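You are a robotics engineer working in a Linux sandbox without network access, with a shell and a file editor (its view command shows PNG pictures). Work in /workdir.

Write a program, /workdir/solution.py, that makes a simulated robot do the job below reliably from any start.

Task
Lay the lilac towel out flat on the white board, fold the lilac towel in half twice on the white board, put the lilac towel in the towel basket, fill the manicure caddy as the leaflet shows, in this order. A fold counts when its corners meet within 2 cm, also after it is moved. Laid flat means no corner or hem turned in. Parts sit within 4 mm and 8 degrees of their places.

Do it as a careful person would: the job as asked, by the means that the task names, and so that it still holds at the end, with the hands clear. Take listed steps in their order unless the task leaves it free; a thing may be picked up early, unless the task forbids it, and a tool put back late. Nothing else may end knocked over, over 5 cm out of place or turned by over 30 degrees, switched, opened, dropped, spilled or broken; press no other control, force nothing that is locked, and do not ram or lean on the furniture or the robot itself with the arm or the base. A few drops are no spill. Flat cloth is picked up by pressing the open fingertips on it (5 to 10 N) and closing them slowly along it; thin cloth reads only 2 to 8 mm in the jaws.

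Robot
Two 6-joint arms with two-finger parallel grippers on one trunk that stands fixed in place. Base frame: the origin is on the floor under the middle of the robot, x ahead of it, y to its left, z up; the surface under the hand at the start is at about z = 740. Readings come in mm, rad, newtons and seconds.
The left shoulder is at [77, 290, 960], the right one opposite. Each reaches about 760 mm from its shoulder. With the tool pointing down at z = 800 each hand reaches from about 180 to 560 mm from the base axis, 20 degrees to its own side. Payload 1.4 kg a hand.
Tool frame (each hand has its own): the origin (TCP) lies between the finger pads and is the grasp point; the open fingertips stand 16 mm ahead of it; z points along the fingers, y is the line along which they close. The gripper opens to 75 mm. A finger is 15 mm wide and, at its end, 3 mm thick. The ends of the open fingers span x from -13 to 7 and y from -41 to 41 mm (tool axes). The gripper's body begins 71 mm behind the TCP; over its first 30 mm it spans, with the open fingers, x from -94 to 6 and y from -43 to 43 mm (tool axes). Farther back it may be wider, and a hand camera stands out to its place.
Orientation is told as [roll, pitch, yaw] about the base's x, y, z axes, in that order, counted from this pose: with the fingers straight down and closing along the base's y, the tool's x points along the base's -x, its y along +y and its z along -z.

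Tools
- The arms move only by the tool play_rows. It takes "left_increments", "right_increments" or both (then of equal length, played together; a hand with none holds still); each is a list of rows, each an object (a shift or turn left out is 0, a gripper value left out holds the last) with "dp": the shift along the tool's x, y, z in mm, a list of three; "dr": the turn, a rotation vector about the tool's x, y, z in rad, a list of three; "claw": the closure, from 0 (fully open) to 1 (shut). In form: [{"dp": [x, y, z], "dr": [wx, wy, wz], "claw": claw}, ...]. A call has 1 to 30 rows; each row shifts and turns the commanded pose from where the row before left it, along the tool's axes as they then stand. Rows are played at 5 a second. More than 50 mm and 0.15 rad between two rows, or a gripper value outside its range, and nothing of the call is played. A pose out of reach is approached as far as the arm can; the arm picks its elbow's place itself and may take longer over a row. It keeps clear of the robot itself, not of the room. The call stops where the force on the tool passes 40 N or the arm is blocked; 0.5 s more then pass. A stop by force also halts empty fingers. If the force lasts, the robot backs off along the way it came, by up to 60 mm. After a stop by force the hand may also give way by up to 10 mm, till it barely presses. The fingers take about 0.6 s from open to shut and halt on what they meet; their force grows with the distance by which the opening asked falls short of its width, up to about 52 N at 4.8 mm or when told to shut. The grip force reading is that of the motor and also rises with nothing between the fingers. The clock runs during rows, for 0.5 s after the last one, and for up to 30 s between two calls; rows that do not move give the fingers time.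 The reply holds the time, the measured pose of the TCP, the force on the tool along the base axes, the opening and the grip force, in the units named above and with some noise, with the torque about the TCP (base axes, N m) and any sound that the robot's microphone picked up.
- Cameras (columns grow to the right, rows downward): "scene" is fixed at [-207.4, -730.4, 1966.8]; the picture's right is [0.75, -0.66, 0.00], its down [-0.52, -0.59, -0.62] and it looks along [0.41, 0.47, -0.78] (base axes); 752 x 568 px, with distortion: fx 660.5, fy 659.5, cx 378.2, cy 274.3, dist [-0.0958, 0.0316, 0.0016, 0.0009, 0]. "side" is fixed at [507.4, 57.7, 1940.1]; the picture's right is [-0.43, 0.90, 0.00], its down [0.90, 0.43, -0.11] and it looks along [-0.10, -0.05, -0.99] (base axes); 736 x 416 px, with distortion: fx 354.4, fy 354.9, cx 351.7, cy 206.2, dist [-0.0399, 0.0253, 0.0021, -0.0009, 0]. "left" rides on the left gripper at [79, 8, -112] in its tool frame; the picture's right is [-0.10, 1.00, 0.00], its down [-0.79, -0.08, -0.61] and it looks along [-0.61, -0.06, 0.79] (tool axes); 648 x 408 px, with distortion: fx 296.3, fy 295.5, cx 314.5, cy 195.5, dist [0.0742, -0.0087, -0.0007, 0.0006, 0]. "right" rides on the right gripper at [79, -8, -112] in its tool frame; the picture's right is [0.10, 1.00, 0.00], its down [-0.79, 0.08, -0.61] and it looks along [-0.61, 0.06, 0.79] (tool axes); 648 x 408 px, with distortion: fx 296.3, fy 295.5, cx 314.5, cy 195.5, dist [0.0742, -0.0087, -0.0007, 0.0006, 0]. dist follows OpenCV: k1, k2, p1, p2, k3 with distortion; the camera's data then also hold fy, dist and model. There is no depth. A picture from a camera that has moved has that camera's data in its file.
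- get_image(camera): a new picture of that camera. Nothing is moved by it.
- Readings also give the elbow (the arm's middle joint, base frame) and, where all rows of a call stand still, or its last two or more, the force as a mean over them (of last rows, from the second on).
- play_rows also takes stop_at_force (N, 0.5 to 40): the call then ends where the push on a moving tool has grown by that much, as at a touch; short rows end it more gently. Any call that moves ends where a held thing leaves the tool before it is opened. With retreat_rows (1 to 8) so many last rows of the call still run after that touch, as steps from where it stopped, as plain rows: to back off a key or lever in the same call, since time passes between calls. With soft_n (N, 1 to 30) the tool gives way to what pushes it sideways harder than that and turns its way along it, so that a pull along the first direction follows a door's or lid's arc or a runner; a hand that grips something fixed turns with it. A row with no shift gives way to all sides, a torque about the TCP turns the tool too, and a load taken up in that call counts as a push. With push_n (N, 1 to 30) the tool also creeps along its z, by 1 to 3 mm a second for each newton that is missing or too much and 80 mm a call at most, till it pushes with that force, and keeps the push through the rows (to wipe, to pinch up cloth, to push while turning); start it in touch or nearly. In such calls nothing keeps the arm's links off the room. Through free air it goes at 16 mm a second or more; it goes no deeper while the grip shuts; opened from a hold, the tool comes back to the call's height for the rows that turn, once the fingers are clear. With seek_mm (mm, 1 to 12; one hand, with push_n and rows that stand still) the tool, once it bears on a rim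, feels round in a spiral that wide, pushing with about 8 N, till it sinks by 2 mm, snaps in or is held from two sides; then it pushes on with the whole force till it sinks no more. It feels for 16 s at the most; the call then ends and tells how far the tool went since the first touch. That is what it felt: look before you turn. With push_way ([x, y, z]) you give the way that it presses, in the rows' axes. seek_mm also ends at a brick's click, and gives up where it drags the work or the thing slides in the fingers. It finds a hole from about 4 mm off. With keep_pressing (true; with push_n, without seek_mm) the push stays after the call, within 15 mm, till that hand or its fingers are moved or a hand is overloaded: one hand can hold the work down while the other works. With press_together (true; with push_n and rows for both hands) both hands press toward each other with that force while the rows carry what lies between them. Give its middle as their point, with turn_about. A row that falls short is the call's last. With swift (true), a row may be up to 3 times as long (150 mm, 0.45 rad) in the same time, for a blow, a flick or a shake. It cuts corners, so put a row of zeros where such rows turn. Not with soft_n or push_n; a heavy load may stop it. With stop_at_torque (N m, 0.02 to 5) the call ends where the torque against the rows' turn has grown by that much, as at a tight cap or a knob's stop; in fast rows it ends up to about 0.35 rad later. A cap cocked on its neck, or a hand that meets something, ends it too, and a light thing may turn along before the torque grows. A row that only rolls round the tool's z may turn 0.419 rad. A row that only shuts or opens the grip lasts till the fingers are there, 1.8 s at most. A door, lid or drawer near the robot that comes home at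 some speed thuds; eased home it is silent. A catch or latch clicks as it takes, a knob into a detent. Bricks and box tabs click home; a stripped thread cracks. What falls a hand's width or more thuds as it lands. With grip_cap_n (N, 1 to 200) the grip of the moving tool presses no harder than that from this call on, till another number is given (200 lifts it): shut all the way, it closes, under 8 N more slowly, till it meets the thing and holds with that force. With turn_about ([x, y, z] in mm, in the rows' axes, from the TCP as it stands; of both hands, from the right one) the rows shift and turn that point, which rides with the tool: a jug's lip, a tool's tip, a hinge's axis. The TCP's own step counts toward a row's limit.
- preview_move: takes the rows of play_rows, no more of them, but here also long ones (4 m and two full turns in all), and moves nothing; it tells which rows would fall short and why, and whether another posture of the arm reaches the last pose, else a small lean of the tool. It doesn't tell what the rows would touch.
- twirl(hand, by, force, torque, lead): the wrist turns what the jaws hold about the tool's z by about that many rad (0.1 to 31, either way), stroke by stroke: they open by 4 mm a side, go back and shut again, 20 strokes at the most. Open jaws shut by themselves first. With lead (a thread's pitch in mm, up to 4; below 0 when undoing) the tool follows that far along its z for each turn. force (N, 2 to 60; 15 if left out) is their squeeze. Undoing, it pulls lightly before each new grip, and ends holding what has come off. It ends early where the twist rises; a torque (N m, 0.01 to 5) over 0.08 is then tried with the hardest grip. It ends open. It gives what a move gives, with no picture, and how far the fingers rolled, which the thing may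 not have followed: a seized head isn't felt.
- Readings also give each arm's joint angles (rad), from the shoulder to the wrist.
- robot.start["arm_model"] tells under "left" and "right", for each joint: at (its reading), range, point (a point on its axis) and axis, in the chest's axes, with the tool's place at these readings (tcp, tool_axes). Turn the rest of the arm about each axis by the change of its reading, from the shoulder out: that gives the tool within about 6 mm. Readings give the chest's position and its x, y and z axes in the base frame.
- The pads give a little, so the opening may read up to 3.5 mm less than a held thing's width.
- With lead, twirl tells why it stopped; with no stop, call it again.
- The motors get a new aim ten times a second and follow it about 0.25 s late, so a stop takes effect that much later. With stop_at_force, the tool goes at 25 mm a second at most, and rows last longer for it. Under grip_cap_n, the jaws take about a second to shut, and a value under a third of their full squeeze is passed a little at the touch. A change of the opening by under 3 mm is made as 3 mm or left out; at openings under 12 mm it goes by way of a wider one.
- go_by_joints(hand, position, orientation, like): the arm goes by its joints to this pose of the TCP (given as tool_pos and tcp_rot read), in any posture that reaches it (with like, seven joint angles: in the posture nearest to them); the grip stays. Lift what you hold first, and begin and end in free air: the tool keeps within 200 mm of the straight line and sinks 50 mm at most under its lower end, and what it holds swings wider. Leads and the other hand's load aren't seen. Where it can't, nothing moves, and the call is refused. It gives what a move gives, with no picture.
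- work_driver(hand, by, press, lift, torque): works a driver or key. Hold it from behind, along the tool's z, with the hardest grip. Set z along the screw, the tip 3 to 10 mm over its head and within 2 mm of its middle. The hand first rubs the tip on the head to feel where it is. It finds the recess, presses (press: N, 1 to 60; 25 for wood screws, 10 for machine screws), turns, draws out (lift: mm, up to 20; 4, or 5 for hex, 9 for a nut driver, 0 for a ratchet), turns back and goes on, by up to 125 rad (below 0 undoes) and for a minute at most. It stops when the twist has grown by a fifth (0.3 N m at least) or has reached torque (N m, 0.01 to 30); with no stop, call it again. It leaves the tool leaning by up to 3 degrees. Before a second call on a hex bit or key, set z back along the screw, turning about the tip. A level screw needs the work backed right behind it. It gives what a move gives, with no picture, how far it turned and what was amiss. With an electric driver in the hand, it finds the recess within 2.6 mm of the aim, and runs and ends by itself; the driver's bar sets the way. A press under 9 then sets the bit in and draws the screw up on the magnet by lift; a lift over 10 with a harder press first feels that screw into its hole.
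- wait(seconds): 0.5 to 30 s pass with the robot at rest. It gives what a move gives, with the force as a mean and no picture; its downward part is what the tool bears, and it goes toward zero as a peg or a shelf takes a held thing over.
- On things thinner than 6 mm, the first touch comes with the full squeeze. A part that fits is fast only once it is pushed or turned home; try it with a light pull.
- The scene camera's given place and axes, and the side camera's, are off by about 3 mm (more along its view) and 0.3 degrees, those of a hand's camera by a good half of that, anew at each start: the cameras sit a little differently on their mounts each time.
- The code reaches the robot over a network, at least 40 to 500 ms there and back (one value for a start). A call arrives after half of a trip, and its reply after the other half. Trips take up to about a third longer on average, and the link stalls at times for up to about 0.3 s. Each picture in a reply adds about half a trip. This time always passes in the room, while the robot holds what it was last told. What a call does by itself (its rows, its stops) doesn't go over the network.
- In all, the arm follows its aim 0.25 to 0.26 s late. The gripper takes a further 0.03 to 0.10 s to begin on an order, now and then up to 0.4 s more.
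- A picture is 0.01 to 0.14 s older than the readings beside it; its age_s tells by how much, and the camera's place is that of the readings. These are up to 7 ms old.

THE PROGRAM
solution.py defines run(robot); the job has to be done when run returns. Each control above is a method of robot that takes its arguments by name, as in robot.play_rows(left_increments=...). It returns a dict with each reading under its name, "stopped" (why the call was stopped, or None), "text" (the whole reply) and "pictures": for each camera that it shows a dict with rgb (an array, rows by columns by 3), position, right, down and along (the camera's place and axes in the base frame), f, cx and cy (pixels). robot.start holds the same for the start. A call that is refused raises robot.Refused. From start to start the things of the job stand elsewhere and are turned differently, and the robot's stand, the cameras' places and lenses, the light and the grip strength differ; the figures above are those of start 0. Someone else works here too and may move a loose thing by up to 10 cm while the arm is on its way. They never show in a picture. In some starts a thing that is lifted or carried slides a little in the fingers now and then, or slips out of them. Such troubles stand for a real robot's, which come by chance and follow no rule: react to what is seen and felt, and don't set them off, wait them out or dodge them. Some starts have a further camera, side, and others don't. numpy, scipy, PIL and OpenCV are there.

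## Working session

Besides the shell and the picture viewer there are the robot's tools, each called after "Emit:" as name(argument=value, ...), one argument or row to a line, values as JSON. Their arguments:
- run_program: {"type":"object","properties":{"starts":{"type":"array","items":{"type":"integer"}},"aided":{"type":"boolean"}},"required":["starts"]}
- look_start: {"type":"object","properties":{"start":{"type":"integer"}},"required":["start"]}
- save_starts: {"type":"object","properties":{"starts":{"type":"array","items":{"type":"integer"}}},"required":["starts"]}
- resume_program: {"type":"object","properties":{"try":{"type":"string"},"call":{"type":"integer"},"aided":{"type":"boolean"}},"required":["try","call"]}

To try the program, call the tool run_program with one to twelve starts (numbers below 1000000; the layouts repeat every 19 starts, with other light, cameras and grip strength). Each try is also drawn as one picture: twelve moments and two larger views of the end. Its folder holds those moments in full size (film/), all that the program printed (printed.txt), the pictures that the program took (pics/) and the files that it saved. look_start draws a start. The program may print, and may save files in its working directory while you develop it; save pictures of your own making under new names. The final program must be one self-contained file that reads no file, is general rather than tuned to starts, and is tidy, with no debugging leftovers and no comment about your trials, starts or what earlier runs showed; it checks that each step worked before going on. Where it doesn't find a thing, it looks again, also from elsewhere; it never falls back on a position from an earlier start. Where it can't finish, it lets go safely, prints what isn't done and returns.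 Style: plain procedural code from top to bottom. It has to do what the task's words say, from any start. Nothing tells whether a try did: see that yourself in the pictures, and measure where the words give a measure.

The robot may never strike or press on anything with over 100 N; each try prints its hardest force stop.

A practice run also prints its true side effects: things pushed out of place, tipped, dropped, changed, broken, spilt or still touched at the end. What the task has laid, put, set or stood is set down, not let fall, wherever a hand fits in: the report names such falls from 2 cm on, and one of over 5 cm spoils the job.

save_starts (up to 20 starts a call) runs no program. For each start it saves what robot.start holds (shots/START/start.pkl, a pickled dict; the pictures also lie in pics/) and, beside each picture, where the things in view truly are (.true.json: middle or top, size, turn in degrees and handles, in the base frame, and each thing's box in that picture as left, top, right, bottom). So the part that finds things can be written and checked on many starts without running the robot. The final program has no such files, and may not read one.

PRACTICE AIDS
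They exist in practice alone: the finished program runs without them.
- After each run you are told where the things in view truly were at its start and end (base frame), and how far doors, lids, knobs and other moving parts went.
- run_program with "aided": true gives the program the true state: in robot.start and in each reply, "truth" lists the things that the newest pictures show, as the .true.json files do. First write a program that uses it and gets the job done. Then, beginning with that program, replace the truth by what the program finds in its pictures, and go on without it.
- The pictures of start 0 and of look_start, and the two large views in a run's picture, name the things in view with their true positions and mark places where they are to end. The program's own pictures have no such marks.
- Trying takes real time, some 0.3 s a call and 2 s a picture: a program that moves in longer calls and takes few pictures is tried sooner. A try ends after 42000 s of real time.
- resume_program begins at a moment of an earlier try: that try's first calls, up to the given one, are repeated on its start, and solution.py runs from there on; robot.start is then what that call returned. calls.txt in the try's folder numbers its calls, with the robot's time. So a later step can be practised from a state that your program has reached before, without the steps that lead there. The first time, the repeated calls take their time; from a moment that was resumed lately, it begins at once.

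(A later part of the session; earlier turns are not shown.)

```bash
cd /workdir; wc -l src/*.py dev/*.py; cat src/10_head.py src/20_kin.py src/30_cam.py
```

```text
    28 src/10_head.py
   110 src/20_kin.py
   298 src/30_cam.py
   265 src/40_move.py
    94 src/50_outline.py
   220 src/70_caddy.py
   312 src/80_fill.py
    15 src/90_run.py
     8 dev/build.py
    41 dev/cam.py
  1342 dev/core.py
    23 dev/drag.py
    53 dev/e1.py
   131 dev/e2.py
    77 dev/e3.py
   102 dev/e4.py
    82 dev/e5.py
    32 dev/exp.py
    48 dev/fake.py
    35 dev/kin.py
    34 dev/load.py
    14 dev/mont.py
   105 dev/rig.py
    12 dev/states.py
    14 dev/summ.py
    14 dev/t1.py
    19 dev/t10.py
    12 dev/t11.py
    24 dev/t12.py
     9 dev/t13.py
    32 dev/t14.py
    17 dev/t15.py
    29 dev/t16.py
    11 dev/t17.py
    28 dev/t18.py
    11 dev/t19.py
     5 dev/t2.py
     7 dev/t20.py
    26 dev/t21.py
    30 dev/t22.py
    11 dev/t23.py
    11 dev/t24.py
    44 dev/t25.py
    17 dev/t26.py
    48 dev/t3.py
    27 dev/t4.py
    20 dev/t5.py
    21 dev/t6.py
     8 dev/t7.py
    29 dev/t8.py
     6 dev/t9.py
  4011 total
"""Flatten, fold and put away the lilac towel, then fill the manicure caddy.

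Lengths are in mm, angles in rad, places in the base frame. The hand cameras do the seeing. The white
board and the caddy have known shapes, so every picture of them also corrects the arms' readings.
"""
from types import SimpleNamespace

import cv2
import numpy as np
from scipy import ndimage
from scipy.spatial.transform import Rotation

HANDS = ("left", "right")
SIDE = {"left": 1.0, "right": -1.0}
OTHER = {"left": "right", "right": "left"}
UP = np.array([0.0, 0.0, 1.0])

TABLE_Z = 740.0
BOARD_Z = 745.0
BOARD_SIZE = np.array([360.0, 440.0])
SHELF_TOP = 876.0
SHELF_SIZE = np.array([304.0, 900.0])


class GiveUp(Exception):
    """A step cannot be finished."""


# ---------------------------------------------------------------- geometry and the arms' kinematics

UPPER_ARM, FOREARM, FOREARM_BEND, WRIST_LINK = 264.0, 252.2, 0.2397, 74.0
TOOL_OFFSET = np.array([44.0, 0.0, 166.3])
JOINT_LOW = np.array([-2.5, -1.0, 0.50, -1.45, -1.45, -1.98])
JOINT_HIGH = np.array([2.5, 2.0, 2.90, 1.48, 1.45, 1.98])
JOINT_STIFFNESS = np.array([80.0, 80.0, 80.0, 10.0, 10.0, 10.0])
JOINT_DRAG = np.radians([0.2, 0.85, 0.5, 0.6, 0.4, 0.3])
FINGERTIP = np.array([4.0, 0.0, 16.0])


def unit(v):
    v = np.asarray(v, float)
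    return v / (np.linalg.norm(v, axis=-1, keepdims=True) + 1e-12)


def norm(v):
    return np.linalg.norm(v, axis=-1)


def wrap(angle):
    return (angle + np.pi) % (2 * np.pi) - np.pi


def heading(angle):
    return np.stack([np.cos(angle), np.sin(angle)], -1)


def bearing(v):
    return np.arctan2(v[..., 1], v[..., 0])


def at_height(xy, z):
    xy = np.asarray(xy, float)[..., :2]
    return np.concatenate([xy, np.broadcast_to(np.asarray(z, float), xy.shape[:-1])[..., None]], -1)


def turn(axis, angle):
    """Rotation matrices about the x, y or z axis (0, 1, 2)."""
    angle = np.asarray(angle, float)
    i, j = (axis + 1) % 3, (axis + 2) % 3
    m = np.zeros(angle.shape + (3, 3))
    m[..., axis, axis] = 1
    m[..., i, i] = m[..., j, j] = np.cos(angle)
    m[..., j, i] = np.sin(angle)
    m[..., i, j] = -m[..., j, i]
    return m


def rot_of(vector):
    return cv2.Rodrigues(np.asarray(vector, float))[0]


def vec_of(matrix):
    return Rotation.from_matrix(matrix).as_rotvec()


def tool_axes(yaw, pitch):
    """Fingers down and closing level, leaning forward by pitch, facing the way yaw."""
    return turn(2, yaw) @ turn(1, np.pi - np.asarray(pitch, float))


def arm_base(hand):
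    return np.array([60.0, 300.0 * SIDE[hand], 960.0])


def azimuth(hand, place):
    return bearing(np.asarray(place)[..., :2] - arm_base(hand)[:2])


def chain(hand, q):
    """The tool's place and axes, and a point on and the direction of each joint's axis."""
    plane = turn(2, q[0])
    tilt = np.cumsum(q[1:4])
    shoulder = arm_base(hand) + 20.0 * plane[:, 0]
    elbow = shoulder + UPPER_ARM * plane @ turn(1, tilt[0])[:, 2]
    wrist = elbow + FOREARM * plane @ turn(1, tilt[1] - FOREARM_BEND)[:, 2]
    link = plane @ turn(1, tilt[2])
    cross = wrist + WRIST_LINK * link[:, 2]
    axes = link @ turn(0, q[4]) @ turn(2, q[5])
    points = np.array([arm_base(hand), shoulder, elbow, wrist, cross, cross])
    ways = np.array([UP, plane[:, 1], plane[:, 1], plane[:, 1], link[:, 0], axes[:, 2]])
    return cross + axes @ TOOL_OFFSET, axes, points, ways


def joints_for(hand, place, axes):
    """Joint angles for tool poses; a pose that is too far gives a straight elbow."""
    cross = place - axes @ TOOL_OFFSET - arm_base(hand)
    swing = bearing(cross)
    m = turn(2, -swing) @ axes
    tilt = np.arctan2(m[..., 0, 2], m[..., 2, 2]) % (2 * np.pi)
    out = norm(cross[..., :2]) - 20.0 - WRIST_LINK * np.sin(tilt)
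    high = cross[..., 2] - WRIST_LINK * np.cos(tilt)
    bend = np.arccos(np.clip((out ** 2 + high ** 2 - UPPER_ARM ** 2 - FOREARM ** 2) / (2 * UPPER_ARM * FOREARM), -1, 1))
    shoulder = np.arctan2(out, high) - np.arctan2(FOREARM * np.sin(bend), UPPER_ARM + FOREARM * np.cos(bend))
    elbow = bend + FOREARM_BEND
    return np.stack([swing, shoulder, elbow, tilt - shoulder - elbow, -np.arcsin(np.clip(m[..., 1, 2], -1, 1)),
                     np.arctan2(m[..., 1, 0], m[..., 1, 1])], -1)


def joint_room(q):
    """How far the joints are from their ends; below zero is out of reach."""
    return np.minimum(q - JOINT_LOW, JOINT_HIGH - q).min(-1)


def read_pose(reply, hand):
    axes = Rotation.from_euler("xyz", reply[hand + "_tcp_rot"]).as_matrix() @ tool_axes(0.0, 0.0)
    return np.array(reply[hand + "_tool_pos"], float), axes


# ---------------------------------------------------------------- cameras and self-calibration
#
# One Kalman filter holds, for each arm, joint offsets (6), sag of shoulder and elbow (2), a shift of
# its foot (3), the camera's seat (6) and the play that the joints have at present (6), and then
# x, y and yaw of the board and of the caddy.

ARM_SIGMA = np.r_[np.radians([0.7, 1.5, 1.5, 2.5, 1.5, 1.2, 0.5, 0.5]), 7.0, 3.0, 3.0,
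                  [1.2] * 3, [0.003] * 3, np.radians([0.15, 0.15, 0.2, 0.3, 0.3, 0.3])]
SLOT = {"left": slice(0, 23), "right": slice(23, 46), "board": slice(46, 49), "caddy": slice(49, 52)}
FINGER_PARTS = (np.array([[8, -1, 17], [-8, -1, 17], [8, 3, 17], [8, 8, -15], [-32, -1, -12], [8, -1, -15]], float),
                np.array([[8, 8, -15], [-32, -1, -12], [8, -1, -15], [7, 27, -52], [7, 28, -70], [-50, -1, -36],
                          [-50, -1, -70], [-50, 28, -70]], float))
PALM = np.array([[x, y, z] for x in (-20, 8) for y in (-45, 45) for z in (-59, -100)], float)


def true_joints(st, hand, q, belief=None):
    x = (st.belief if belief is None else belief)[SLOT[hand]]
    forearm = np.sin(q[1] + q[2] - FOREARM_BEND)
    sag = np.array([0, x[6] * (np.sin(q[1]) + forearm - 1.5), x[7] * (forearm - 0.9), 0, 0, 0])
    return q + x[:6] + sag + x[17:] * np.exp(-norm(q - st.seen_at[hand]) / 0.8)


def true_pose(st, hand, q, belief=None):
    place, axes = chain(hand, true_joints(st, hand, q, belief))[:2]
    return place + (st.belief if belief is None else belief)[SLOT[hand]][8:11], axes


def joints_to_read(st, hand, place, axes):
    """The joint readings at which the tool truly has this pose."""
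    q = joints_for(hand, place - st.belief[SLOT[hand]][8:11], axes)
    middle = q.reshape(-1, 6).mean(0)
    return q - (true_joints(st, hand, middle) - middle)


def seat_camera(st, view, belief=None):
    """The view with its camera where the calibration puts it."""
    x = (st.belief if belief is None else belief)[SLOT[view.name]]
    place, axes = true_pose(st, view.name, view.q, belief)
    own = st.camera[view.name]
    return SimpleNamespace(**{**vars(view), "place": place + axes @ (own.place + x[11:14]), "tool": place,
                              "tool_axes": axes, "axes": axes @ rot_of(x[14:17]) @ own.axes})


def raw_view(name, picture):
    u, _, vt = np.linalg.svd(np.array([picture["right"], picture["down"], picture["along"]], float).T)
    lens = np.array([[picture["f"], 0, picture["cx"]], [0, picture.get("fy", picture["f"]), picture["cy"]], [0, 0, 1.0]])
    return SimpleNamespace(name=name, rgb=np.asarray(picture["rgb"]), place=np.array(picture["position"], float),
                           axes=u @ vt, lens=lens, dist=np.array(picture.get("dist", np.zeros(5)), float))


def finger_mask(st, hand, width):
    """The part of a hand's picture that its own gripper leaves free."""
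    own = st.camera[hand]
    free = np.ones(own.rgb.shape[:2], np.uint8)
    for part in [PALM] + [(part + [0, width / 2, 0]) * [1, side, 1] for part in FINGER_PARTS for side in (-1, 1)]:
        cv2.fillConvexPoly(free, cv2.convexHull(np.int32(project(own, part))), 0)
    return cv2.erode(free, np.ones((7, 7), np.uint8))


def hide_arm(st, view, hand):
    """Leave out of a view what this arm covers."""
    place, axes = pose_now(st, hand)
    joints = chain(hand, joints_now(st, hand))[2]
    centres, radii = balls(place, axes, st.reply[hand + "_grip_width"])
    centres = np.concatenate([centres] + [np.linspace(joints[i], joints[i + 1], 9) for i in (1, 2, 3)])
    radii = np.r_[radii + 10, np.full(27, 60.0)]
    depths = (centres - view.place) @ view.axes[:, 2]
    for pixel, depth, radius in zip(project(view, centres), depths, radii):
        if depth > radius:
            cv2.circle(view.free, (int(pixel[0]), int(pixel[1])), int(1.15 * view.lens[0, 0] * radius / depth), 0, -1)


def past_shelf(eye, points):
    """Whether the lines of sight from eye down through these points miss the robot's own shelf."""
    way = points - eye
    level = eye + way * ((SHELF_TOP - eye[..., 2]) / np.minimum(way[..., 2], -1e-6))[..., None]
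    return (eye[..., 2] < SHELF_TOP) | (np.abs(level[..., :2]) > SHELF_SIZE / 2 + 3).any(-1)


def make_view(st, name, picture):
    view = raw_view(name, picture)
    view.soft = cv2.GaussianBlur(view.rgb.astype(np.float32), (0, 0), 0.7) + 3.0
    view.free = np.ones(view.rgb.shape[:2], np.uint8)
    if name in HANDS:
        axes = view.axes @ st.camera[name].axes.T
        view.q = joints_for(name, view.place - axes @ st.camera[name].place, axes)
        view.free = finger_mask(st, name, st.reply[name + "_grip_width"])
        view = seat_camera(st, view)
    pixels = np.stack(np.meshgrid(*[np.arange(0, size + 7, 8) for size in view.free.shape[::-1]]), -1)
    clear = past_shelf(view.place, view.place + rays(view, pixels)).astype(np.uint8)
    view.free &= cv2.erode(np.kron(clear, np.ones((8, 8), np.uint8)), np.ones((9, 9), np.uint8))[:len(view.free), :view.free.shape[1]]
    for hand in HANDS:
        if hand != name:
            hide_arm(st, view, hand)
    return view


def look(st, name):
    return make_view(st, name, st.robot.get_image(camera=name)["pictures"][name])


def project(view, points):
    local = (np.asarray(points, float) - view.place) @ view.axes
    depth = np.maximum(local[..., 2], 1.0)
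    x, y = local[..., 0] / depth, local[..., 1] / depth
    k1, k2, p1, p2, k3 = view.dist
    r2 = np.minimum(x * x + y * y, 2.2)
    gain = 1 + r2 * (k1 + r2 * (k2 + r2 * k3))
    u = view.lens[0, 0] * (x * gain + 2 * p1 * x * y + p2 * (r2 + 2 * x * x)) + view.lens[0, 2]
    v = view.lens[1, 1] * (y * gain + p1 * (r2 + 2 * y * y) + 2 * p2 * x * y) + view.lens[1, 2]
    return np.clip(np.stack([u, v], -1), -5000, 5000)


def rays(view, pixels):
    pixels = np.asarray(pixels, float)
    flat = cv2.undistortPointsIter(pixels.reshape(-1, 1, 2), view.lens, view.dist, None, None, (3, 20, 1e-7))
    return (at_height(flat.reshape(-1, 2), 1.0) @ view.axes.T).reshape(pixels.shape[:-1] + (3,))


def on_level(view, pixels, z):
    way = rays(view, pixels)
    return view.place + way * ((z - view.place[2]) / way[..., 2])[..., None]


def sample(image, pixels):
    """The image's values at these pixels; zero outside the picture."""
    flat = pixels.reshape(-1, 2).astype(np.float32)
    rows = -(-len(flat) // 1024)
    grid = np.resize(flat, (rows, 1024, 2))
    values = cv2.remap(image.astype(np.float32), grid[..., 0], grid[..., 1], cv2.INTER_LINEAR)
    return values.reshape((-1,) + image.shape[2:])[:len(flat)].reshape(pixels.shape[:-1] + image.shape[2:])


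def in_sight(view, pixels):
    return sample(view.free, pixels) > 0.99


def level_grid(low, high, step, z):
    """Points on a level; the first index runs along x, the second along y."""
    x, y = np.meshgrid(np.arange(low[0], high[0], step), np.arange(low[1], high[1], step), indexing="ij")
    return np.stack([x, y, np.full_like(x, z)], -1)


def placed(pose, points):
    """Points of a thing that stands at pose (x, y, yaw), in the base frame."""
    return np.asarray(points, float) @ turn(2, pose[2]).T + [pose[0], pose[1], 0.0]


def local_to(pose, points):
    return (np.asarray(points, float)[..., :2] - pose[:2]) @ turn(2, pose[2])[:2, :2]


def pose_of(st, thing):
    return st.belief[SLOT[thing]].copy()


def set_pose(st, thing, pose, spread):
    """Take a thing's pose as newly found, to within spread."""
    slot = SLOT[thing]
    st.belief[slot] = pose
    st.doubt[slot, :] = st.doubt[:, slot] = 0
    st.doubt[slot, slot] = np.diag(np.array([spread, spread, spread / 200]) ** 2)


def loosen(st, thing, spread):
    st.doubt[SLOT[thing], SLOT[thing]] += np.diag(np.array([spread, spread, spread / 200]) ** 2)


def register(st, view, thing, find_edges, reaches, least):
    """Fit the calibration and the thing's pose to its edges in a hand's picture.

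    find_edges(view, pose, reach) gives points of the thing, the pixels where its edges were found within
    reach of them, and the edges' normals. Returns the view as corrected, or None if they do not fit.
    """
    hand = view.name
    play = np.arange(SLOT[hand].stop - 6, SLOT[hand].stop)
    kept = np.ones(len(st.belief))
    kept[play] = 0.8 * np.exp(-norm(view.q - st.seen_at[hand]) / 0.8)
    prior, doubt = st.belief * kept, st.doubt * np.outer(kept, kept)
    doubt[play, play] += ARM_SIGMA[17:] ** 2 * (1 - kept[play] ** 2)
    seen_before, st.seen_at[hand] = st.seen_at[hand], view.q
    used = np.r_[SLOT[hand], SLOT[thing]]
    steps = np.r_[ARM_SIGMA, 1.0, 1.0, 0.005] * 0.01
    belief, trust = prior.copy(), np.linalg.inv(doubt)

    def pixels(guess, points):
        return project(seat_camera(st, view, guess), placed(guess[SLOT[thing]], points))

    for reach in reaches:
        points, found, normals = find_edges(seat_camera(st, view, belief), belief[SLOT[thing]], reach)
        if len(points) < least:
            st.seen_at[hand] = seen_before
            return None
        now = pixels(belief, points)
        slope = np.zeros((len(points), len(belief)))
        for index, step in zip(used, steps):
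            slope[:, index] = ((pixels(belief + step * (np.arange(len(belief)) == index), points) - now) * normals).sum(1) / step
        miss = ((found - now) * normals).sum(1)
        change = np.zeros(len(belief))
        for scale in (reach, reach / 2, reach / 4, reach / 6):
            left = miss - slope @ change
            weight = 1 / (1 + (left / max(scale, 0.6)) ** 2) ** 2 * min(1.0, 25 / len(points)) / 0.5 ** 2
            gained = trust + slope.T @ (slope * weight[:, None])
            change = np.linalg.solve(gained, slope.T @ (weight * miss) + trust @ (prior - belief))
        belief += change
    fits = np.abs(miss - slope @ change) < 1.2
    if fits.sum() < least or fits.mean() < 0.6 or (belief - prior) @ trust @ (belief - prior) > 45:
        st.seen_at[hand] = seen_before
        return None
    st.belief, st.doubt = belief, np.linalg.inv(gained)
    return seat_camera(st, view)


def edge_profiles(view, points, along, outward, reach):
    """Lines of pixels across a modelled edge, running outward: middles, normals, offsets and pixels."""
    middle = project(view, points)
    way = unit(project(view, points + along) - middle)
    normals = np.stack([-way[:, 1], way[:, 0]], -1)
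    normals *= np.sign(((project(view, points + outward) - middle) * normals).sum(1))[:, None]
    offsets = np.arange(-reach - 3, reach + 3.1, 0.5)
    return middle, normals, offsets, middle[:, None] + offsets[None, :, None] * normals[:, None]


def step_offset(profiles, offsets, best, span):
    """Where each profile makes its step, within the window of span samples that starts at best."""
    window = np.take_along_axis(profiles, best[:, None] + np.arange(span + 1), 1)
    share = np.clip((window - window[:, :1]) / (window[:, -1:] - window[:, :1] + 1e-9), 0, 1)
    return offsets[best + span] - 0.5 * (share.sum(1) - 0.5)


# ---------------------------------------------------------------- the white board

def warmth(colours):
    """Low on the board and the towel, high on wood."""
    return np.log((colours[..., 0] + 1e-3) / (colours[..., 2] + 1e-3))


def rectangle(size):
    return np.array([[1, 1], [-1, 1], [-1, -1], [1, -1]]) * np.asarray(size) / 2


def board_edges(view, pose, reach):
    corners = at_height(rectangle(BOARD_SIZE), BOARD_Z)
    points = np.concatenate([np.linspace(a, b, 70)[1:-1] for a, b in zip(corners, np.roll(corners, -1, 0))])
    along = np.repeat(unit(np.roll(corners, -1, 0) - corners), 68, 0) @ turn(2, pose[2]).T
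    middle, normals, offsets, lines = edge_profiles(view, placed(pose, points), along, np.cross(along, UP), reach)
    colours, free = sample(view.soft, lines), in_sight(view, lines)
    warm, blue, span = warmth(colours), colours[..., 2], 12
    rise = warm[:, span:] - warm[:, :-span]
    rise *= free[:, span:] & free[:, :-span] & (blue[:, :-span] > np.maximum(85, 1.15 * blue[:, span:]))
    rise *= (warm[:, :-span] < 0.5) & (colours[:, :-span, 1] > 0.97 * blue[:, :-span]) & (colours[:, span:, 0] > 60)
    best, good = rise.argmax(1), rise.max(1) > 0.25
    offset = step_offset(blue, offsets, best, span)
    return points[good], (middle + offset[:, None] * normals)[good], normals[good]


def best_rectangle(score, grid, size, bands, yaws):
    """The pose of a rectangle that best fits a map. bands: (from, to, weight), by distance outside its outline."""
    step = grid[1, 0, 0] - grid[0, 0, 0]
    half = int((norm(size) / 2 + 30) / step)
    offsets = level_grid([-half * step] * 2, [(half + 0.5) * step] * 2, step, 0.0)
    best = (-np.inf, None)
    for yaw in yaws:
        outside = (np.abs(local_to(np.array([0, 0, yaw]), offsets)) - np.asarray(size) / 2).max(-1)
        kernel = np.zeros(outside.shape, np.float32)
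        for low, high, weight in bands:
            band = (outside >= low) & (outside < high)
            kernel[band] = weight / band.sum()
        fit = cv2.filter2D(score.astype(np.float32), -1, kernel, borderType=cv2.BORDER_CONSTANT)
        cell = np.unravel_index(fit.argmax(), fit.shape)
        best = max(best, (fit[cell], np.r_[grid[cell][:2], yaw]), key=lambda item: item[0])
    return best


def find_board(st, views):
    """Search these views for the board; True if it is there."""
    grid = level_grid((100, -520), (900, 520), 5.0, BOARD_Z)
    votes, count = np.zeros(grid.shape[:2]), np.zeros(grid.shape[:2])
    for view in views:
        pixels = project(view, grid)
        colours, free = sample(view.soft, pixels), in_sight(view, pixels)
        warm, light = warmth(colours), colours[..., 0] > 0.45 * np.percentile(view.soft[..., 0], 97)
        vote = free * light * np.clip((0.47 - warm) / 0.08, -1, 1)
        votes, count = votes + vote, count + np.abs(vote)
    fit, pose = best_rectangle(votes / np.maximum(count, 1), grid, BOARD_SIZE, ((-35, -5, 1), (5, 30, -1)),
                               np.radians(np.arange(-90, 90, 3)))
    if fit > 0.7:
        set_pose(st, "board", pose, 10.0)
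    return fit > 0.7


def look_at_board(st, hand):
    """A picture by this hand, its camera's pose corrected by the board's edges where they show."""
    view = look(st, hand)
    view = register(st, view, "board", board_edges, (28, 12, 5, 3), 40) or view
    return view
```

```bash
cd /workdir; cat src/40_move.py src/50_outline.py
```

```text
# ---------------------------------------------------------------- room for the hands

BODY_BALLS = np.array([[85, 0, -119, 31], [45, 0, -110, 22], [-44, 0, -166, 45], [-44, 0, -120, 40]]
                      + [[x, y, -88, 24] for x in (-16, -72) for y in (-32, 0, 32)], float)
FINGER_BALLS = np.array([[-3, 1, 6, 9], [-8, 2, -10, 14], [-14, 3, -28, 20], [-8, 12, -56, 17], [-34, 12, -56, 17]], float)


def balls(place, axes, width, fingers=True):
    """Centres and radii of balls that fill the hand at these poses."""
    parts = [BODY_BALLS] + [(FINGER_BALLS + [0, width / 2, 0, 0]) * [1, side, 1, 1] for side in (-1, 1) if fingers]
    parts = np.concatenate(parts)
    return place[..., None, :] + parts[:, :3] @ np.swapaxes(axes, -1, -2), parts[:, 3]


def block(pose, size, top, rim=0.0):
    """An upright prism to keep clear of: a rectangle with a rounded rim about it."""
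    return SimpleNamespace(pose=np.asarray(pose, float), size=np.asarray(size, float), top=top, rim=rim)


def gap_to(thing, centres, radii):
    beside = norm(np.maximum(np.abs(local_to(thing.pose, centres)) - thing.size / 2, 0)) - thing.rim
    above = centres[..., 2] - thing.top
    return (np.hypot(np.maximum(beside, 0), np.maximum(above, 0)) + np.minimum(np.maximum(beside, above), 0) - radii).min(-1)


def round_the_board(st):
    """Blocks for whatever stands about the board: bottles to its left, the leaflet behind them, the basket."""
    board = pose_of(st, "board")
    far, side = BOARD_SIZE / 2
    return [block([*placed(board, [x, y, 0])[:2], board[2]], size, top)
            for x, y, size, top in ((0, side + 320, (900, 600), 838), (0, -side - 310, (900, 600), 788),
                                    (far + 230, side + 50, (400, 640), 1010))]


def clearance(place, axes, width, things):
    """The smallest gap between the hand and these things, the table and the robot's own stand."""
    centres, radii = balls(place, axes, width)
    stand = [block([0, 0, 0], SHELF_SIZE, SHELF_TOP), block([0, 0, 0], (0, 0), 2000, 70)]
    stand += [block([*arm_base(hand)[:2], 0], (0, 0), 1040, 70) for hand in HANDS]
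    body, body_radii = balls(place, axes, width, fingers=False)
    gaps = [gap_to(thing, centres, radii) for thing in things + stand] + [(body[..., 2] - body_radii).min(-1) - BOARD_Z]
    return np.min(gaps, 0)


def hands_apart(left, right):
    """The gap between the two hands at these poses."""
    (a, a_radii), (b, b_radii) = balls(*left, 40.0), balls(*right, 40.0)
    return (norm(a[..., :, None, :] - b[..., None, :, :]) - a_radii[:, None] - b_radii).min((-1, -2))


def reachable(st, hand, place, axes):
    return joint_room(joints_to_read(st, hand, place, axes))


# ---------------------------------------------------------------- moving the arms

def joints_now(st, hand):
    return joints_for(hand, *read_pose(st.reply, hand))


def pose_now(st, hand):
    return true_pose(st, hand, joints_now(st, hand))


def claw_for(width):
    return float(np.clip(1 - width / 75.0, 0, 1))


def play(st, aims, widths=None, **options):
    """Play aims in joint space, one a row. widths: for a hand, the openings that it takes along the way."""
    for first in range(0, len(next(iter(aims.values()))), 30):
        rows = {}
        for hand, path in aims.items():
            place, axes = chain(hand, st.aim[hand])[:2]
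            rows[hand + "_increments"] = []
            for index in range(first, min(first + 30, len(path))):
                st.aim[hand] = path[index]
                new_place, new_axes = chain(hand, path[index])[:2]
                row = {"dp": (axes.T @ (new_place - place)).tolist(), "dr": vec_of(axes.T @ new_axes).tolist()}
                if hand in (widths or {}):
                    row["claw"] = claw_for(np.broadcast_to(widths[hand], len(path))[index])
                rows[hand + "_increments"].append(row)
                place, axes = new_place, new_axes
        st.reply = st.robot.play_rows(**rows, **options)
        if st.reply["stopped"] or "out of reach" in st.reply["text"]:
            for hand in aims:
                st.aim[hand], st.adrift[hand] = joints_now(st, hand), True
            return False
    return True


def follow(st, paths, speed=45.0, widths=None, **options):
    """Move along paths in joint space, of equal length; each joint's aim leads it by its drag."""
    aims, effort = {}, 0.0
    for hand, path in paths.items():
        moves = np.diff(np.concatenate([[joints_now(st, hand)], path]), axis=0)
        led = np.clip(path + JOINT_DRAG * np.tanh(moves * len(path) / 0.01), JOINT_LOW - 0.02, JOINT_HIGH + 0.02)
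        aims[hand] = np.concatenate([[st.aim[hand]], led])
        places, axes = zip(*[chain(hand, q)[:2] for q in aims[hand]])
        turns = norm(vec_of(np.swapaxes(axes[:-1], 1, 2) @ np.array(axes[1:])))
        effort = np.maximum(effort, np.maximum(norm(np.diff(places, axis=0)) / speed, turns / 0.13))
    done = np.r_[0, np.cumsum(effort + 1e-6)]
    count = int(np.ceil(done[-1] + min(2.5, done[-1]) + 0.5))
    pace = np.minimum(np.minimum((np.arange(count) + 1) / 2, (count - np.arange(count) - 0.5) / 3.5), 1)
    marks = np.cumsum(pace) * done[-1] / pace.sum()
    return play(st, {hand: np.stack([np.interp(marks, done, joint) for joint in path.T], -1)
                     for hand, path in aims.items()}, widths, **options)


def through(st, hand, poses):
    """A path in joint space on straight lines through true poses, from where the hand is."""
    poses, shares = [pose_now(st, hand)] + list(poses), np.linspace(0, 1, 13)[1:]
    path = []
    for (start, start_axes), (end, end_axes) in zip(poses, poses[1:]):
        swing = vec_of(start_axes.T @ end_axes)
        path += [joints_to_read(st, hand, start + share * (end - start), start_axes @ rot_of(share * swing)) for share in shares]
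    return np.clip(path, JOINT_LOW, JOINT_HIGH)


def go(st, poses, speed=30.0, widths=None, **options):
    """Take hands on straight lines through their lists of poses."""
    return follow(st, {hand: through(st, hand, way) for hand, way in poses.items()}, speed, widths, **options)


def swing_to(st, goals, things, widths=None, speed=45.0):
    """Take hands to poses by their joints, by a higher way where the direct one passes too near these things."""
    paths = {}
    for hand, (place, axes) in goals.items():
        start, end = joints_now(st, hand), np.clip(joints_to_read(st, hand, place, axes), JOINT_LOW, JOINT_HIGH)
        best = (-np.inf, None)
        for rise in (0.0, 0.15, 0.3, 0.5, 0.7):
            shares = np.linspace(0, 1, 25)[1:, None]
            arch = np.minimum(1.6 * np.sin(np.pi * shares), 1) * rise * np.array([0, -1, 0.25, 0.4, 0, 0])
            path = np.clip(start + shares * (end - start) + arch, JOINT_LOW, JOINT_HIGH)
            places, turned = map(np.array, zip(*[true_pose(st, hand, q) for q in path]))
            gaps = np.minimum(clearance(places, turned, 75.0, things), places[:, 2] - 790)
            spare = min((gaps - np.minimum(25, np.linspace(gaps[0], gaps[-1], len(gaps)) - 3)).min(), 0)
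            best = max(best, (spare, path), key=lambda item: item[0])
        paths[hand] = best[1]
    arrived = follow(st, paths, speed, widths)
    for hand in goals:
        if arrived and st.adrift[hand]:
            anchor(st, hand)
    return arrived


def anchor(st, hand):
    """After a stop the commanded pose is only roughly known: set it anew."""
    place, axes = chain(hand, st.aim[hand])[:2]
    angles = Rotation.from_matrix(axes @ tool_axes(0.0, 0.0).T).as_euler("xyz")
    try:
        st.reply = st.robot.go_by_joints(hand=hand, position=place.tolist(), orientation=angles.tolist(),
                                         like=st.reply[hand + "_joint angles"])
        st.adrift[hand] = bool(st.reply["stopped"])
    except st.robot.Refused:
        pass


def settle(st, goals, within=2.0, tries=3):
    """Close in on true poses, joint by joint, against the joints' drag."""
    for _ in range(tries):
        aims = {}
        for hand, (place, axes) in goals.items():
            now, now_axes = pose_now(st, hand)
            if norm(now - place) > within or norm(vec_of(now_axes.T @ axes)) > 0.01 * within:
                q, wanted = joints_now(st, hand), joints_to_read(st, hand, place, axes)
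                way = np.sign(wanted - q) * (np.abs(wanted - q) > 0.0008 * within)
                lead = np.clip(way * (st.aim[hand] - q), 0.6 * JOINT_DRAG, 1.6 * JOINT_DRAG)
                aims[hand] = np.clip(q + 0.8 * (wanted - q) + way * lead, JOINT_LOW - 0.03, JOINT_HIGH + 0.03)
        if not aims:
            return True
        shift_aims(st, aims)
    return all(norm(pose_now(st, hand)[0] - place) <= within for hand, (place, _) in goals.items())


def shift_aims(st, aims, widths=None, rows=3):
    """Bring the aims straight to these joint angles."""
    rows = max(rows, *[int(np.abs(aim - st.aim[hand]).sum() / 0.09) + 1 for hand, aim in aims.items()])
    return play(st, {hand: np.linspace(st.aim[hand], aim, rows + 1)[1:] for hand, aim in aims.items()}, widths)


def tip_pose(tip, axes):
    return tip - axes @ FINGERTIP, axes


def tip_now(st, hand):
    place, axes = pose_now(st, hand)
    return place + axes @ FINGERTIP


def least_costly(st, hand, tip, axes, cost, things, width, room=0.05):
    """Of these axes, the least costly with which the fingertips get to tip: (cost, pose), or (inf, None)."""
    place = tip - axes @ FINGERTIP
    q = joints_to_read(st, hand, place, axes)
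    cost = np.where(joint_room(q) > room, cost + np.maximum(0.85 - q[:, 2], 0), np.inf)
    fit = np.isfinite(cost)
    cost[fit] += np.where(clearance(place[fit], axes[fit], width, things) > 5, 0, np.inf)
    best = cost.argmin()
    return cost[best], (place[best], axes[best]) if np.isfinite(cost[best]) else None


def leaning(st, hand, tip, axes, things, width=5.0):
    """The pose nearest to these axes that has the fingertips at tip, or as near to it as the arm reaches."""
    spin, lean = [grid.ravel() for grid in np.meshgrid(np.arange(-12, 13) * 0.15, np.arange(-10, 29) * 0.05)]
    facing = turn(2, azimuth(hand, tip))
    choices = facing @ turn(1, -lean) @ facing.T @ turn(2, spin) @ axes
    easy = arm_base(hand) + 400 * turn(2, azimuth(hand, pose_of(st, "board")))[:, 0]
    for share in np.linspace(0, 1, 21):
        pose = least_costly(st, hand, tip + share * (easy - tip) * [1, 1, 0], choices, np.abs(lean) + 1.5 * np.abs(spin), things, width)[1]
        if pose is not None:
            return pose
    raise GiveUp("the arm does not get there")


def pressing(hand, q, force):
    """The aim at which an arm that is held at q pushes with this force at its fingertips."""
    place, axes, points, ways = chain(hand, q)
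    torques = np.cross(ways, place + axes @ FINGERTIP - points) @ force / 1000
    return q + torques / JOINT_STIFFNESS + 0.6 * JOINT_DRAG * np.tanh(torques / JOINT_STIFFNESS / JOINT_DRAG)


def set_jaws(st, widths, rows=1):
    """Open or shut the fingers, evenly over so many rows."""
    steps = {hand: np.linspace(st.reply[hand + "_grip_width"], width, rows + 1)[1:] for hand, width in widths.items()}
    tremble = np.array([0, 0, 0, 0, 0, 1e-3]) * ((rows - 1 - np.arange(rows)) % 2)[:, None]
    play(st, {hand: st.aim[hand] + tremble for hand in widths}, steps)


def park(st, hands):
    """Hands high and to the side, out of each other's way and of the cameras'."""
    spots = {hand: (np.array([290.0, 330.0 * SIDE[hand], 990.0]), tool_axes(0.0, 0.25)) for hand in hands}
    swing_to(st, spots, round_the_board(st))


def viewpoint(st, hand, points, things, width=0.0, distance=420.0, unlike=(), slant=1.0):
    """A pose from which this hand's camera sees the points well: steeply, from about that distance."""
    random = np.random.default_rng(0)
    count, middle, own = 30000, points.mean(0), st.camera[hand]
    margin = cv2.erode(finger_mask(st, hand, width), np.ones((25, 25), np.uint8), borderValue=0)
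    sight = unit(np.c_[random.normal(0, 0.6, (count, 2)), np.ones(count)])
    tried = np.c_[middle + sight * distance * random.uniform(0.7, 1.5, (count, 1)), random.uniform(-0.3, 0.9, count),
                  random.normal(0, 0.35, count), random.uniform(-1.8, 1.8, count)]
    for spread in (1.0, 1.0, 0.5, 0.0):
        camera = tried[:, :3]
        axes = tool_axes(azimuth(hand, camera), tried[:, 3]) @ turn(0, tried[:, 4]) @ turn(2, tried[:, 5])
        place = camera - axes @ own.place
        q = joints_to_read(st, hand, place, axes)
        fit = (joint_room(q) > 0.08) & (q[:, 2] > 0.8) & (place[:, 2] > 850)
        fit[fit] = clearance(place[fit], axes[fit], width, things) > 30
        if not fit.any():
            raise GiveUp("no pose to look from")
        place, axes, camera, q, tried = place[fit], axes[fit], camera[fit], q[fit], tried[fit]
        local, away = (points - place[:, None]) @ axes, camera[:, None] - points
        seen = sample(margin, project(own, local)) * ((local - own.place) @ own.axes[:, 2] > 50)
        seen *= past_shelf(camera[:, None], points)
        score = (4 * seen.mean(1) - slant * np.arccos(unit(away)[..., 2]).mean(1)
                 - np.abs(np.log(norm(away).mean(1) / distance)) - 0.1 * norm(q - joints_now(st, hand)))
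        for other in unlike:
            score -= 2.0 * np.exp(-(norm(unit(camera - middle) - unit(other - middle)) / 0.4) ** 2)
        best = tried[np.argsort(-score)[:40]]
        tried = np.repeat(best, 50, 0)
        tried = np.r_[best, tried + spread * random.normal(size=tried.shape) * [30, 30, 30, 0.1, 0.1, 0.2]]
    return place[score.argmax()], axes[score.argmax()]


# ---------------------------------------------------------------- seeing the towel

TOWEL_LONG, TOWEL_SHORT = 366.0, 274.0
CLOTH_Z = 748.0
CELL = 2.0


def lilac(colours):
    """About zero on white, grey and wood, high on the towel."""
    return np.log((colours[..., 0] + 1) * (colours[..., 2] + 1) / (colours[..., 1] + 1) ** 2)


def towel_map(st, view, z=CLOTH_Z, middle=None):
    """The towel as this view shows it on a level about the board: its mask, what is in sight, and its shading."""
    board = pose_of(st, "board")
    middle = board[:2] if middle is None else middle
    grid = level_grid(middle - (320, 380), middle + (320, 380), CELL, z)
    pixels = project(view, grid)
    colours = sample(view.soft, pixels)
    seen = in_sight(view, pixels) & (unit(view.place - grid)[..., 2] > 0.35)
    score = cv2.GaussianBlur(lilac(colours), (0, 0), 0.7)
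    near = seen & (np.abs(grid[..., :2] - middle) < BOARD_SIZE / 2 + 40).all(-1) & (warmth(colours) < 0.47)
    mask = np.zeros(seen.shape, bool)
    if (score[near] > 0.2).sum() > 200:
        cloth = np.median(score[near & (score > 0.16)])
        labels, count = ndimage.label(ndimage.binary_opening(seen & (score > cloth - 0.17) & (warmth(colours) < 0.45), iterations=1))
        sizes = ndimage.sum(near, labels, np.arange(1, count + 1))
        mask = ndimage.binary_fill_holes(np.isin(labels, 1 + np.flatnonzero(sizes > 0.2 * sizes.max())))
    return SimpleNamespace(grid=grid[..., :2], mask=mask, seen=seen, shade=np.log(colours.sum(-1) + 1), view=view,
                           area=mask.sum() * CELL ** 2)


def read_map(towel, layer, points):
    return sample(layer, ((np.asarray(points)[..., :2] - towel.grid[0, 0]) / CELL)[..., ::-1])


def outline(towel):
    """Points 2 mm apart round the towel, counterclockwise, and which of them are true edge, not the end of sight."""
    fine = cv2.resize(cv2.GaussianBlur(towel.mask.astype(np.float32), (0, 0), 0.6), None, fx=2, fy=2) > 0.4
    contours = cv2.findContours(fine.astype(np.uint8), cv2.RETR_EXTERNAL, cv2.CHAIN_APPROX_NONE)[0]
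    if not contours:
        return np.zeros((0, 2)), np.zeros(0, bool)
    points = towel.grid[0, 0] + (max(contours, key=len)[:, 0, ::-1] - 0.5) * CELL / 2
    points = ndimage.gaussian_filter1d(points, 1.5, axis=0, mode="wrap")
    if cv2.contourArea(points.astype(np.float32), True) < 0:
        points = points[::-1]
    run = np.r_[0, np.cumsum(norm(np.diff(points, axis=0)))]
    points = np.stack([np.interp(np.arange(0, run[-1], 2.0), run, column) for column in points.T], -1)
    return points, read_map(towel, ndimage.binary_erosion(towel.seen, iterations=2), points) > 0.9


def fit_line(points):
    middle = points.mean(0)
    way = np.linalg.svd(points - middle, full_matrices=False)[2][0]
    return middle, way * np.sign(way @ (points[-1] - points[0]))


def cross(a, b):
    return a[..., 0] * b[..., 1] - a[..., 1] * b[..., 0]


def towel_corners(towel):
    """The outline's corners: place, the ways and straight lengths of the two sides, and how like a hem's corner each is."""
    points, real = outline(towel)
    if len(points) < 80:
        return []
    ahead, behind = np.roll(points, -13, 0) - points, np.roll(points, 13, 0) - points
    angle = (bearing(behind) - bearing(ahead)) % (2 * np.pi)
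    corners = []
    for index in np.flatnonzero((angle == ndimage.minimum_filter1d(angle, 19, mode="wrap")) & (angle < 2.35) & real):
        lines, lengths = [], []
        for sense in (1, -1):
            chosen = (index + sense * np.arange(4, min(200, len(points) // 2))) % len(points)
            side, count = points[chosen], 12
            while count < len(side) and real[chosen[count]]:
                middle, way = fit_line(side[:count + 1])
                if np.abs(cross(side[:count + 1] - middle, way)).max() > 2.2 + 0.022 * count:
                    break
                count += 3
            lines.append((fit_line(side[:min(count, 28)]), fit_line(side[:count])[1]))
            lengths.append(2.0 * count + 6 if real[chosen[:9]].all() else 0.0)
        ((a, a_way), a_far), ((b, b_way), b_far) = lines
        place = a + a_way * cross(b - a, b_way) / (cross(a_way, b_way) + 1e-9)
        blunt = norm(points - place).min()
        if blunt > 14:
            place = points[index]
        opening = (bearing(b_way) - bearing(a_way)) % (2 * np.pi)
        inside = place + np.arange(7, 46, 2.0)[:, None, None] * a_way + np.arange(7, 46, 2.0)[None, :, None] * b_way
        rough = np.percentile(norm(np.stack(np.gradient(read_map(towel, towel.shade, inside), 2.0), -1)), 95)
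        flaws = ((opening - np.pi / 2) / 0.2) ** 2 + (max(blunt - 3, 0) / 4) ** 2 + (max(rough - 0.004, 0) / 0.008) ** 2
        flaws += sum((max(75 - length, 0) / 35) ** 2 for length in lengths)
        corners.append(SimpleNamespace(place=place, sides=np.array([a_far, b_far]), lengths=np.array(lengths), opening=opening,
                                       inward=unit(a_way + b_way), like=1 / (1 + flaws), rough=rough, blunt=blunt))
    return corners
```

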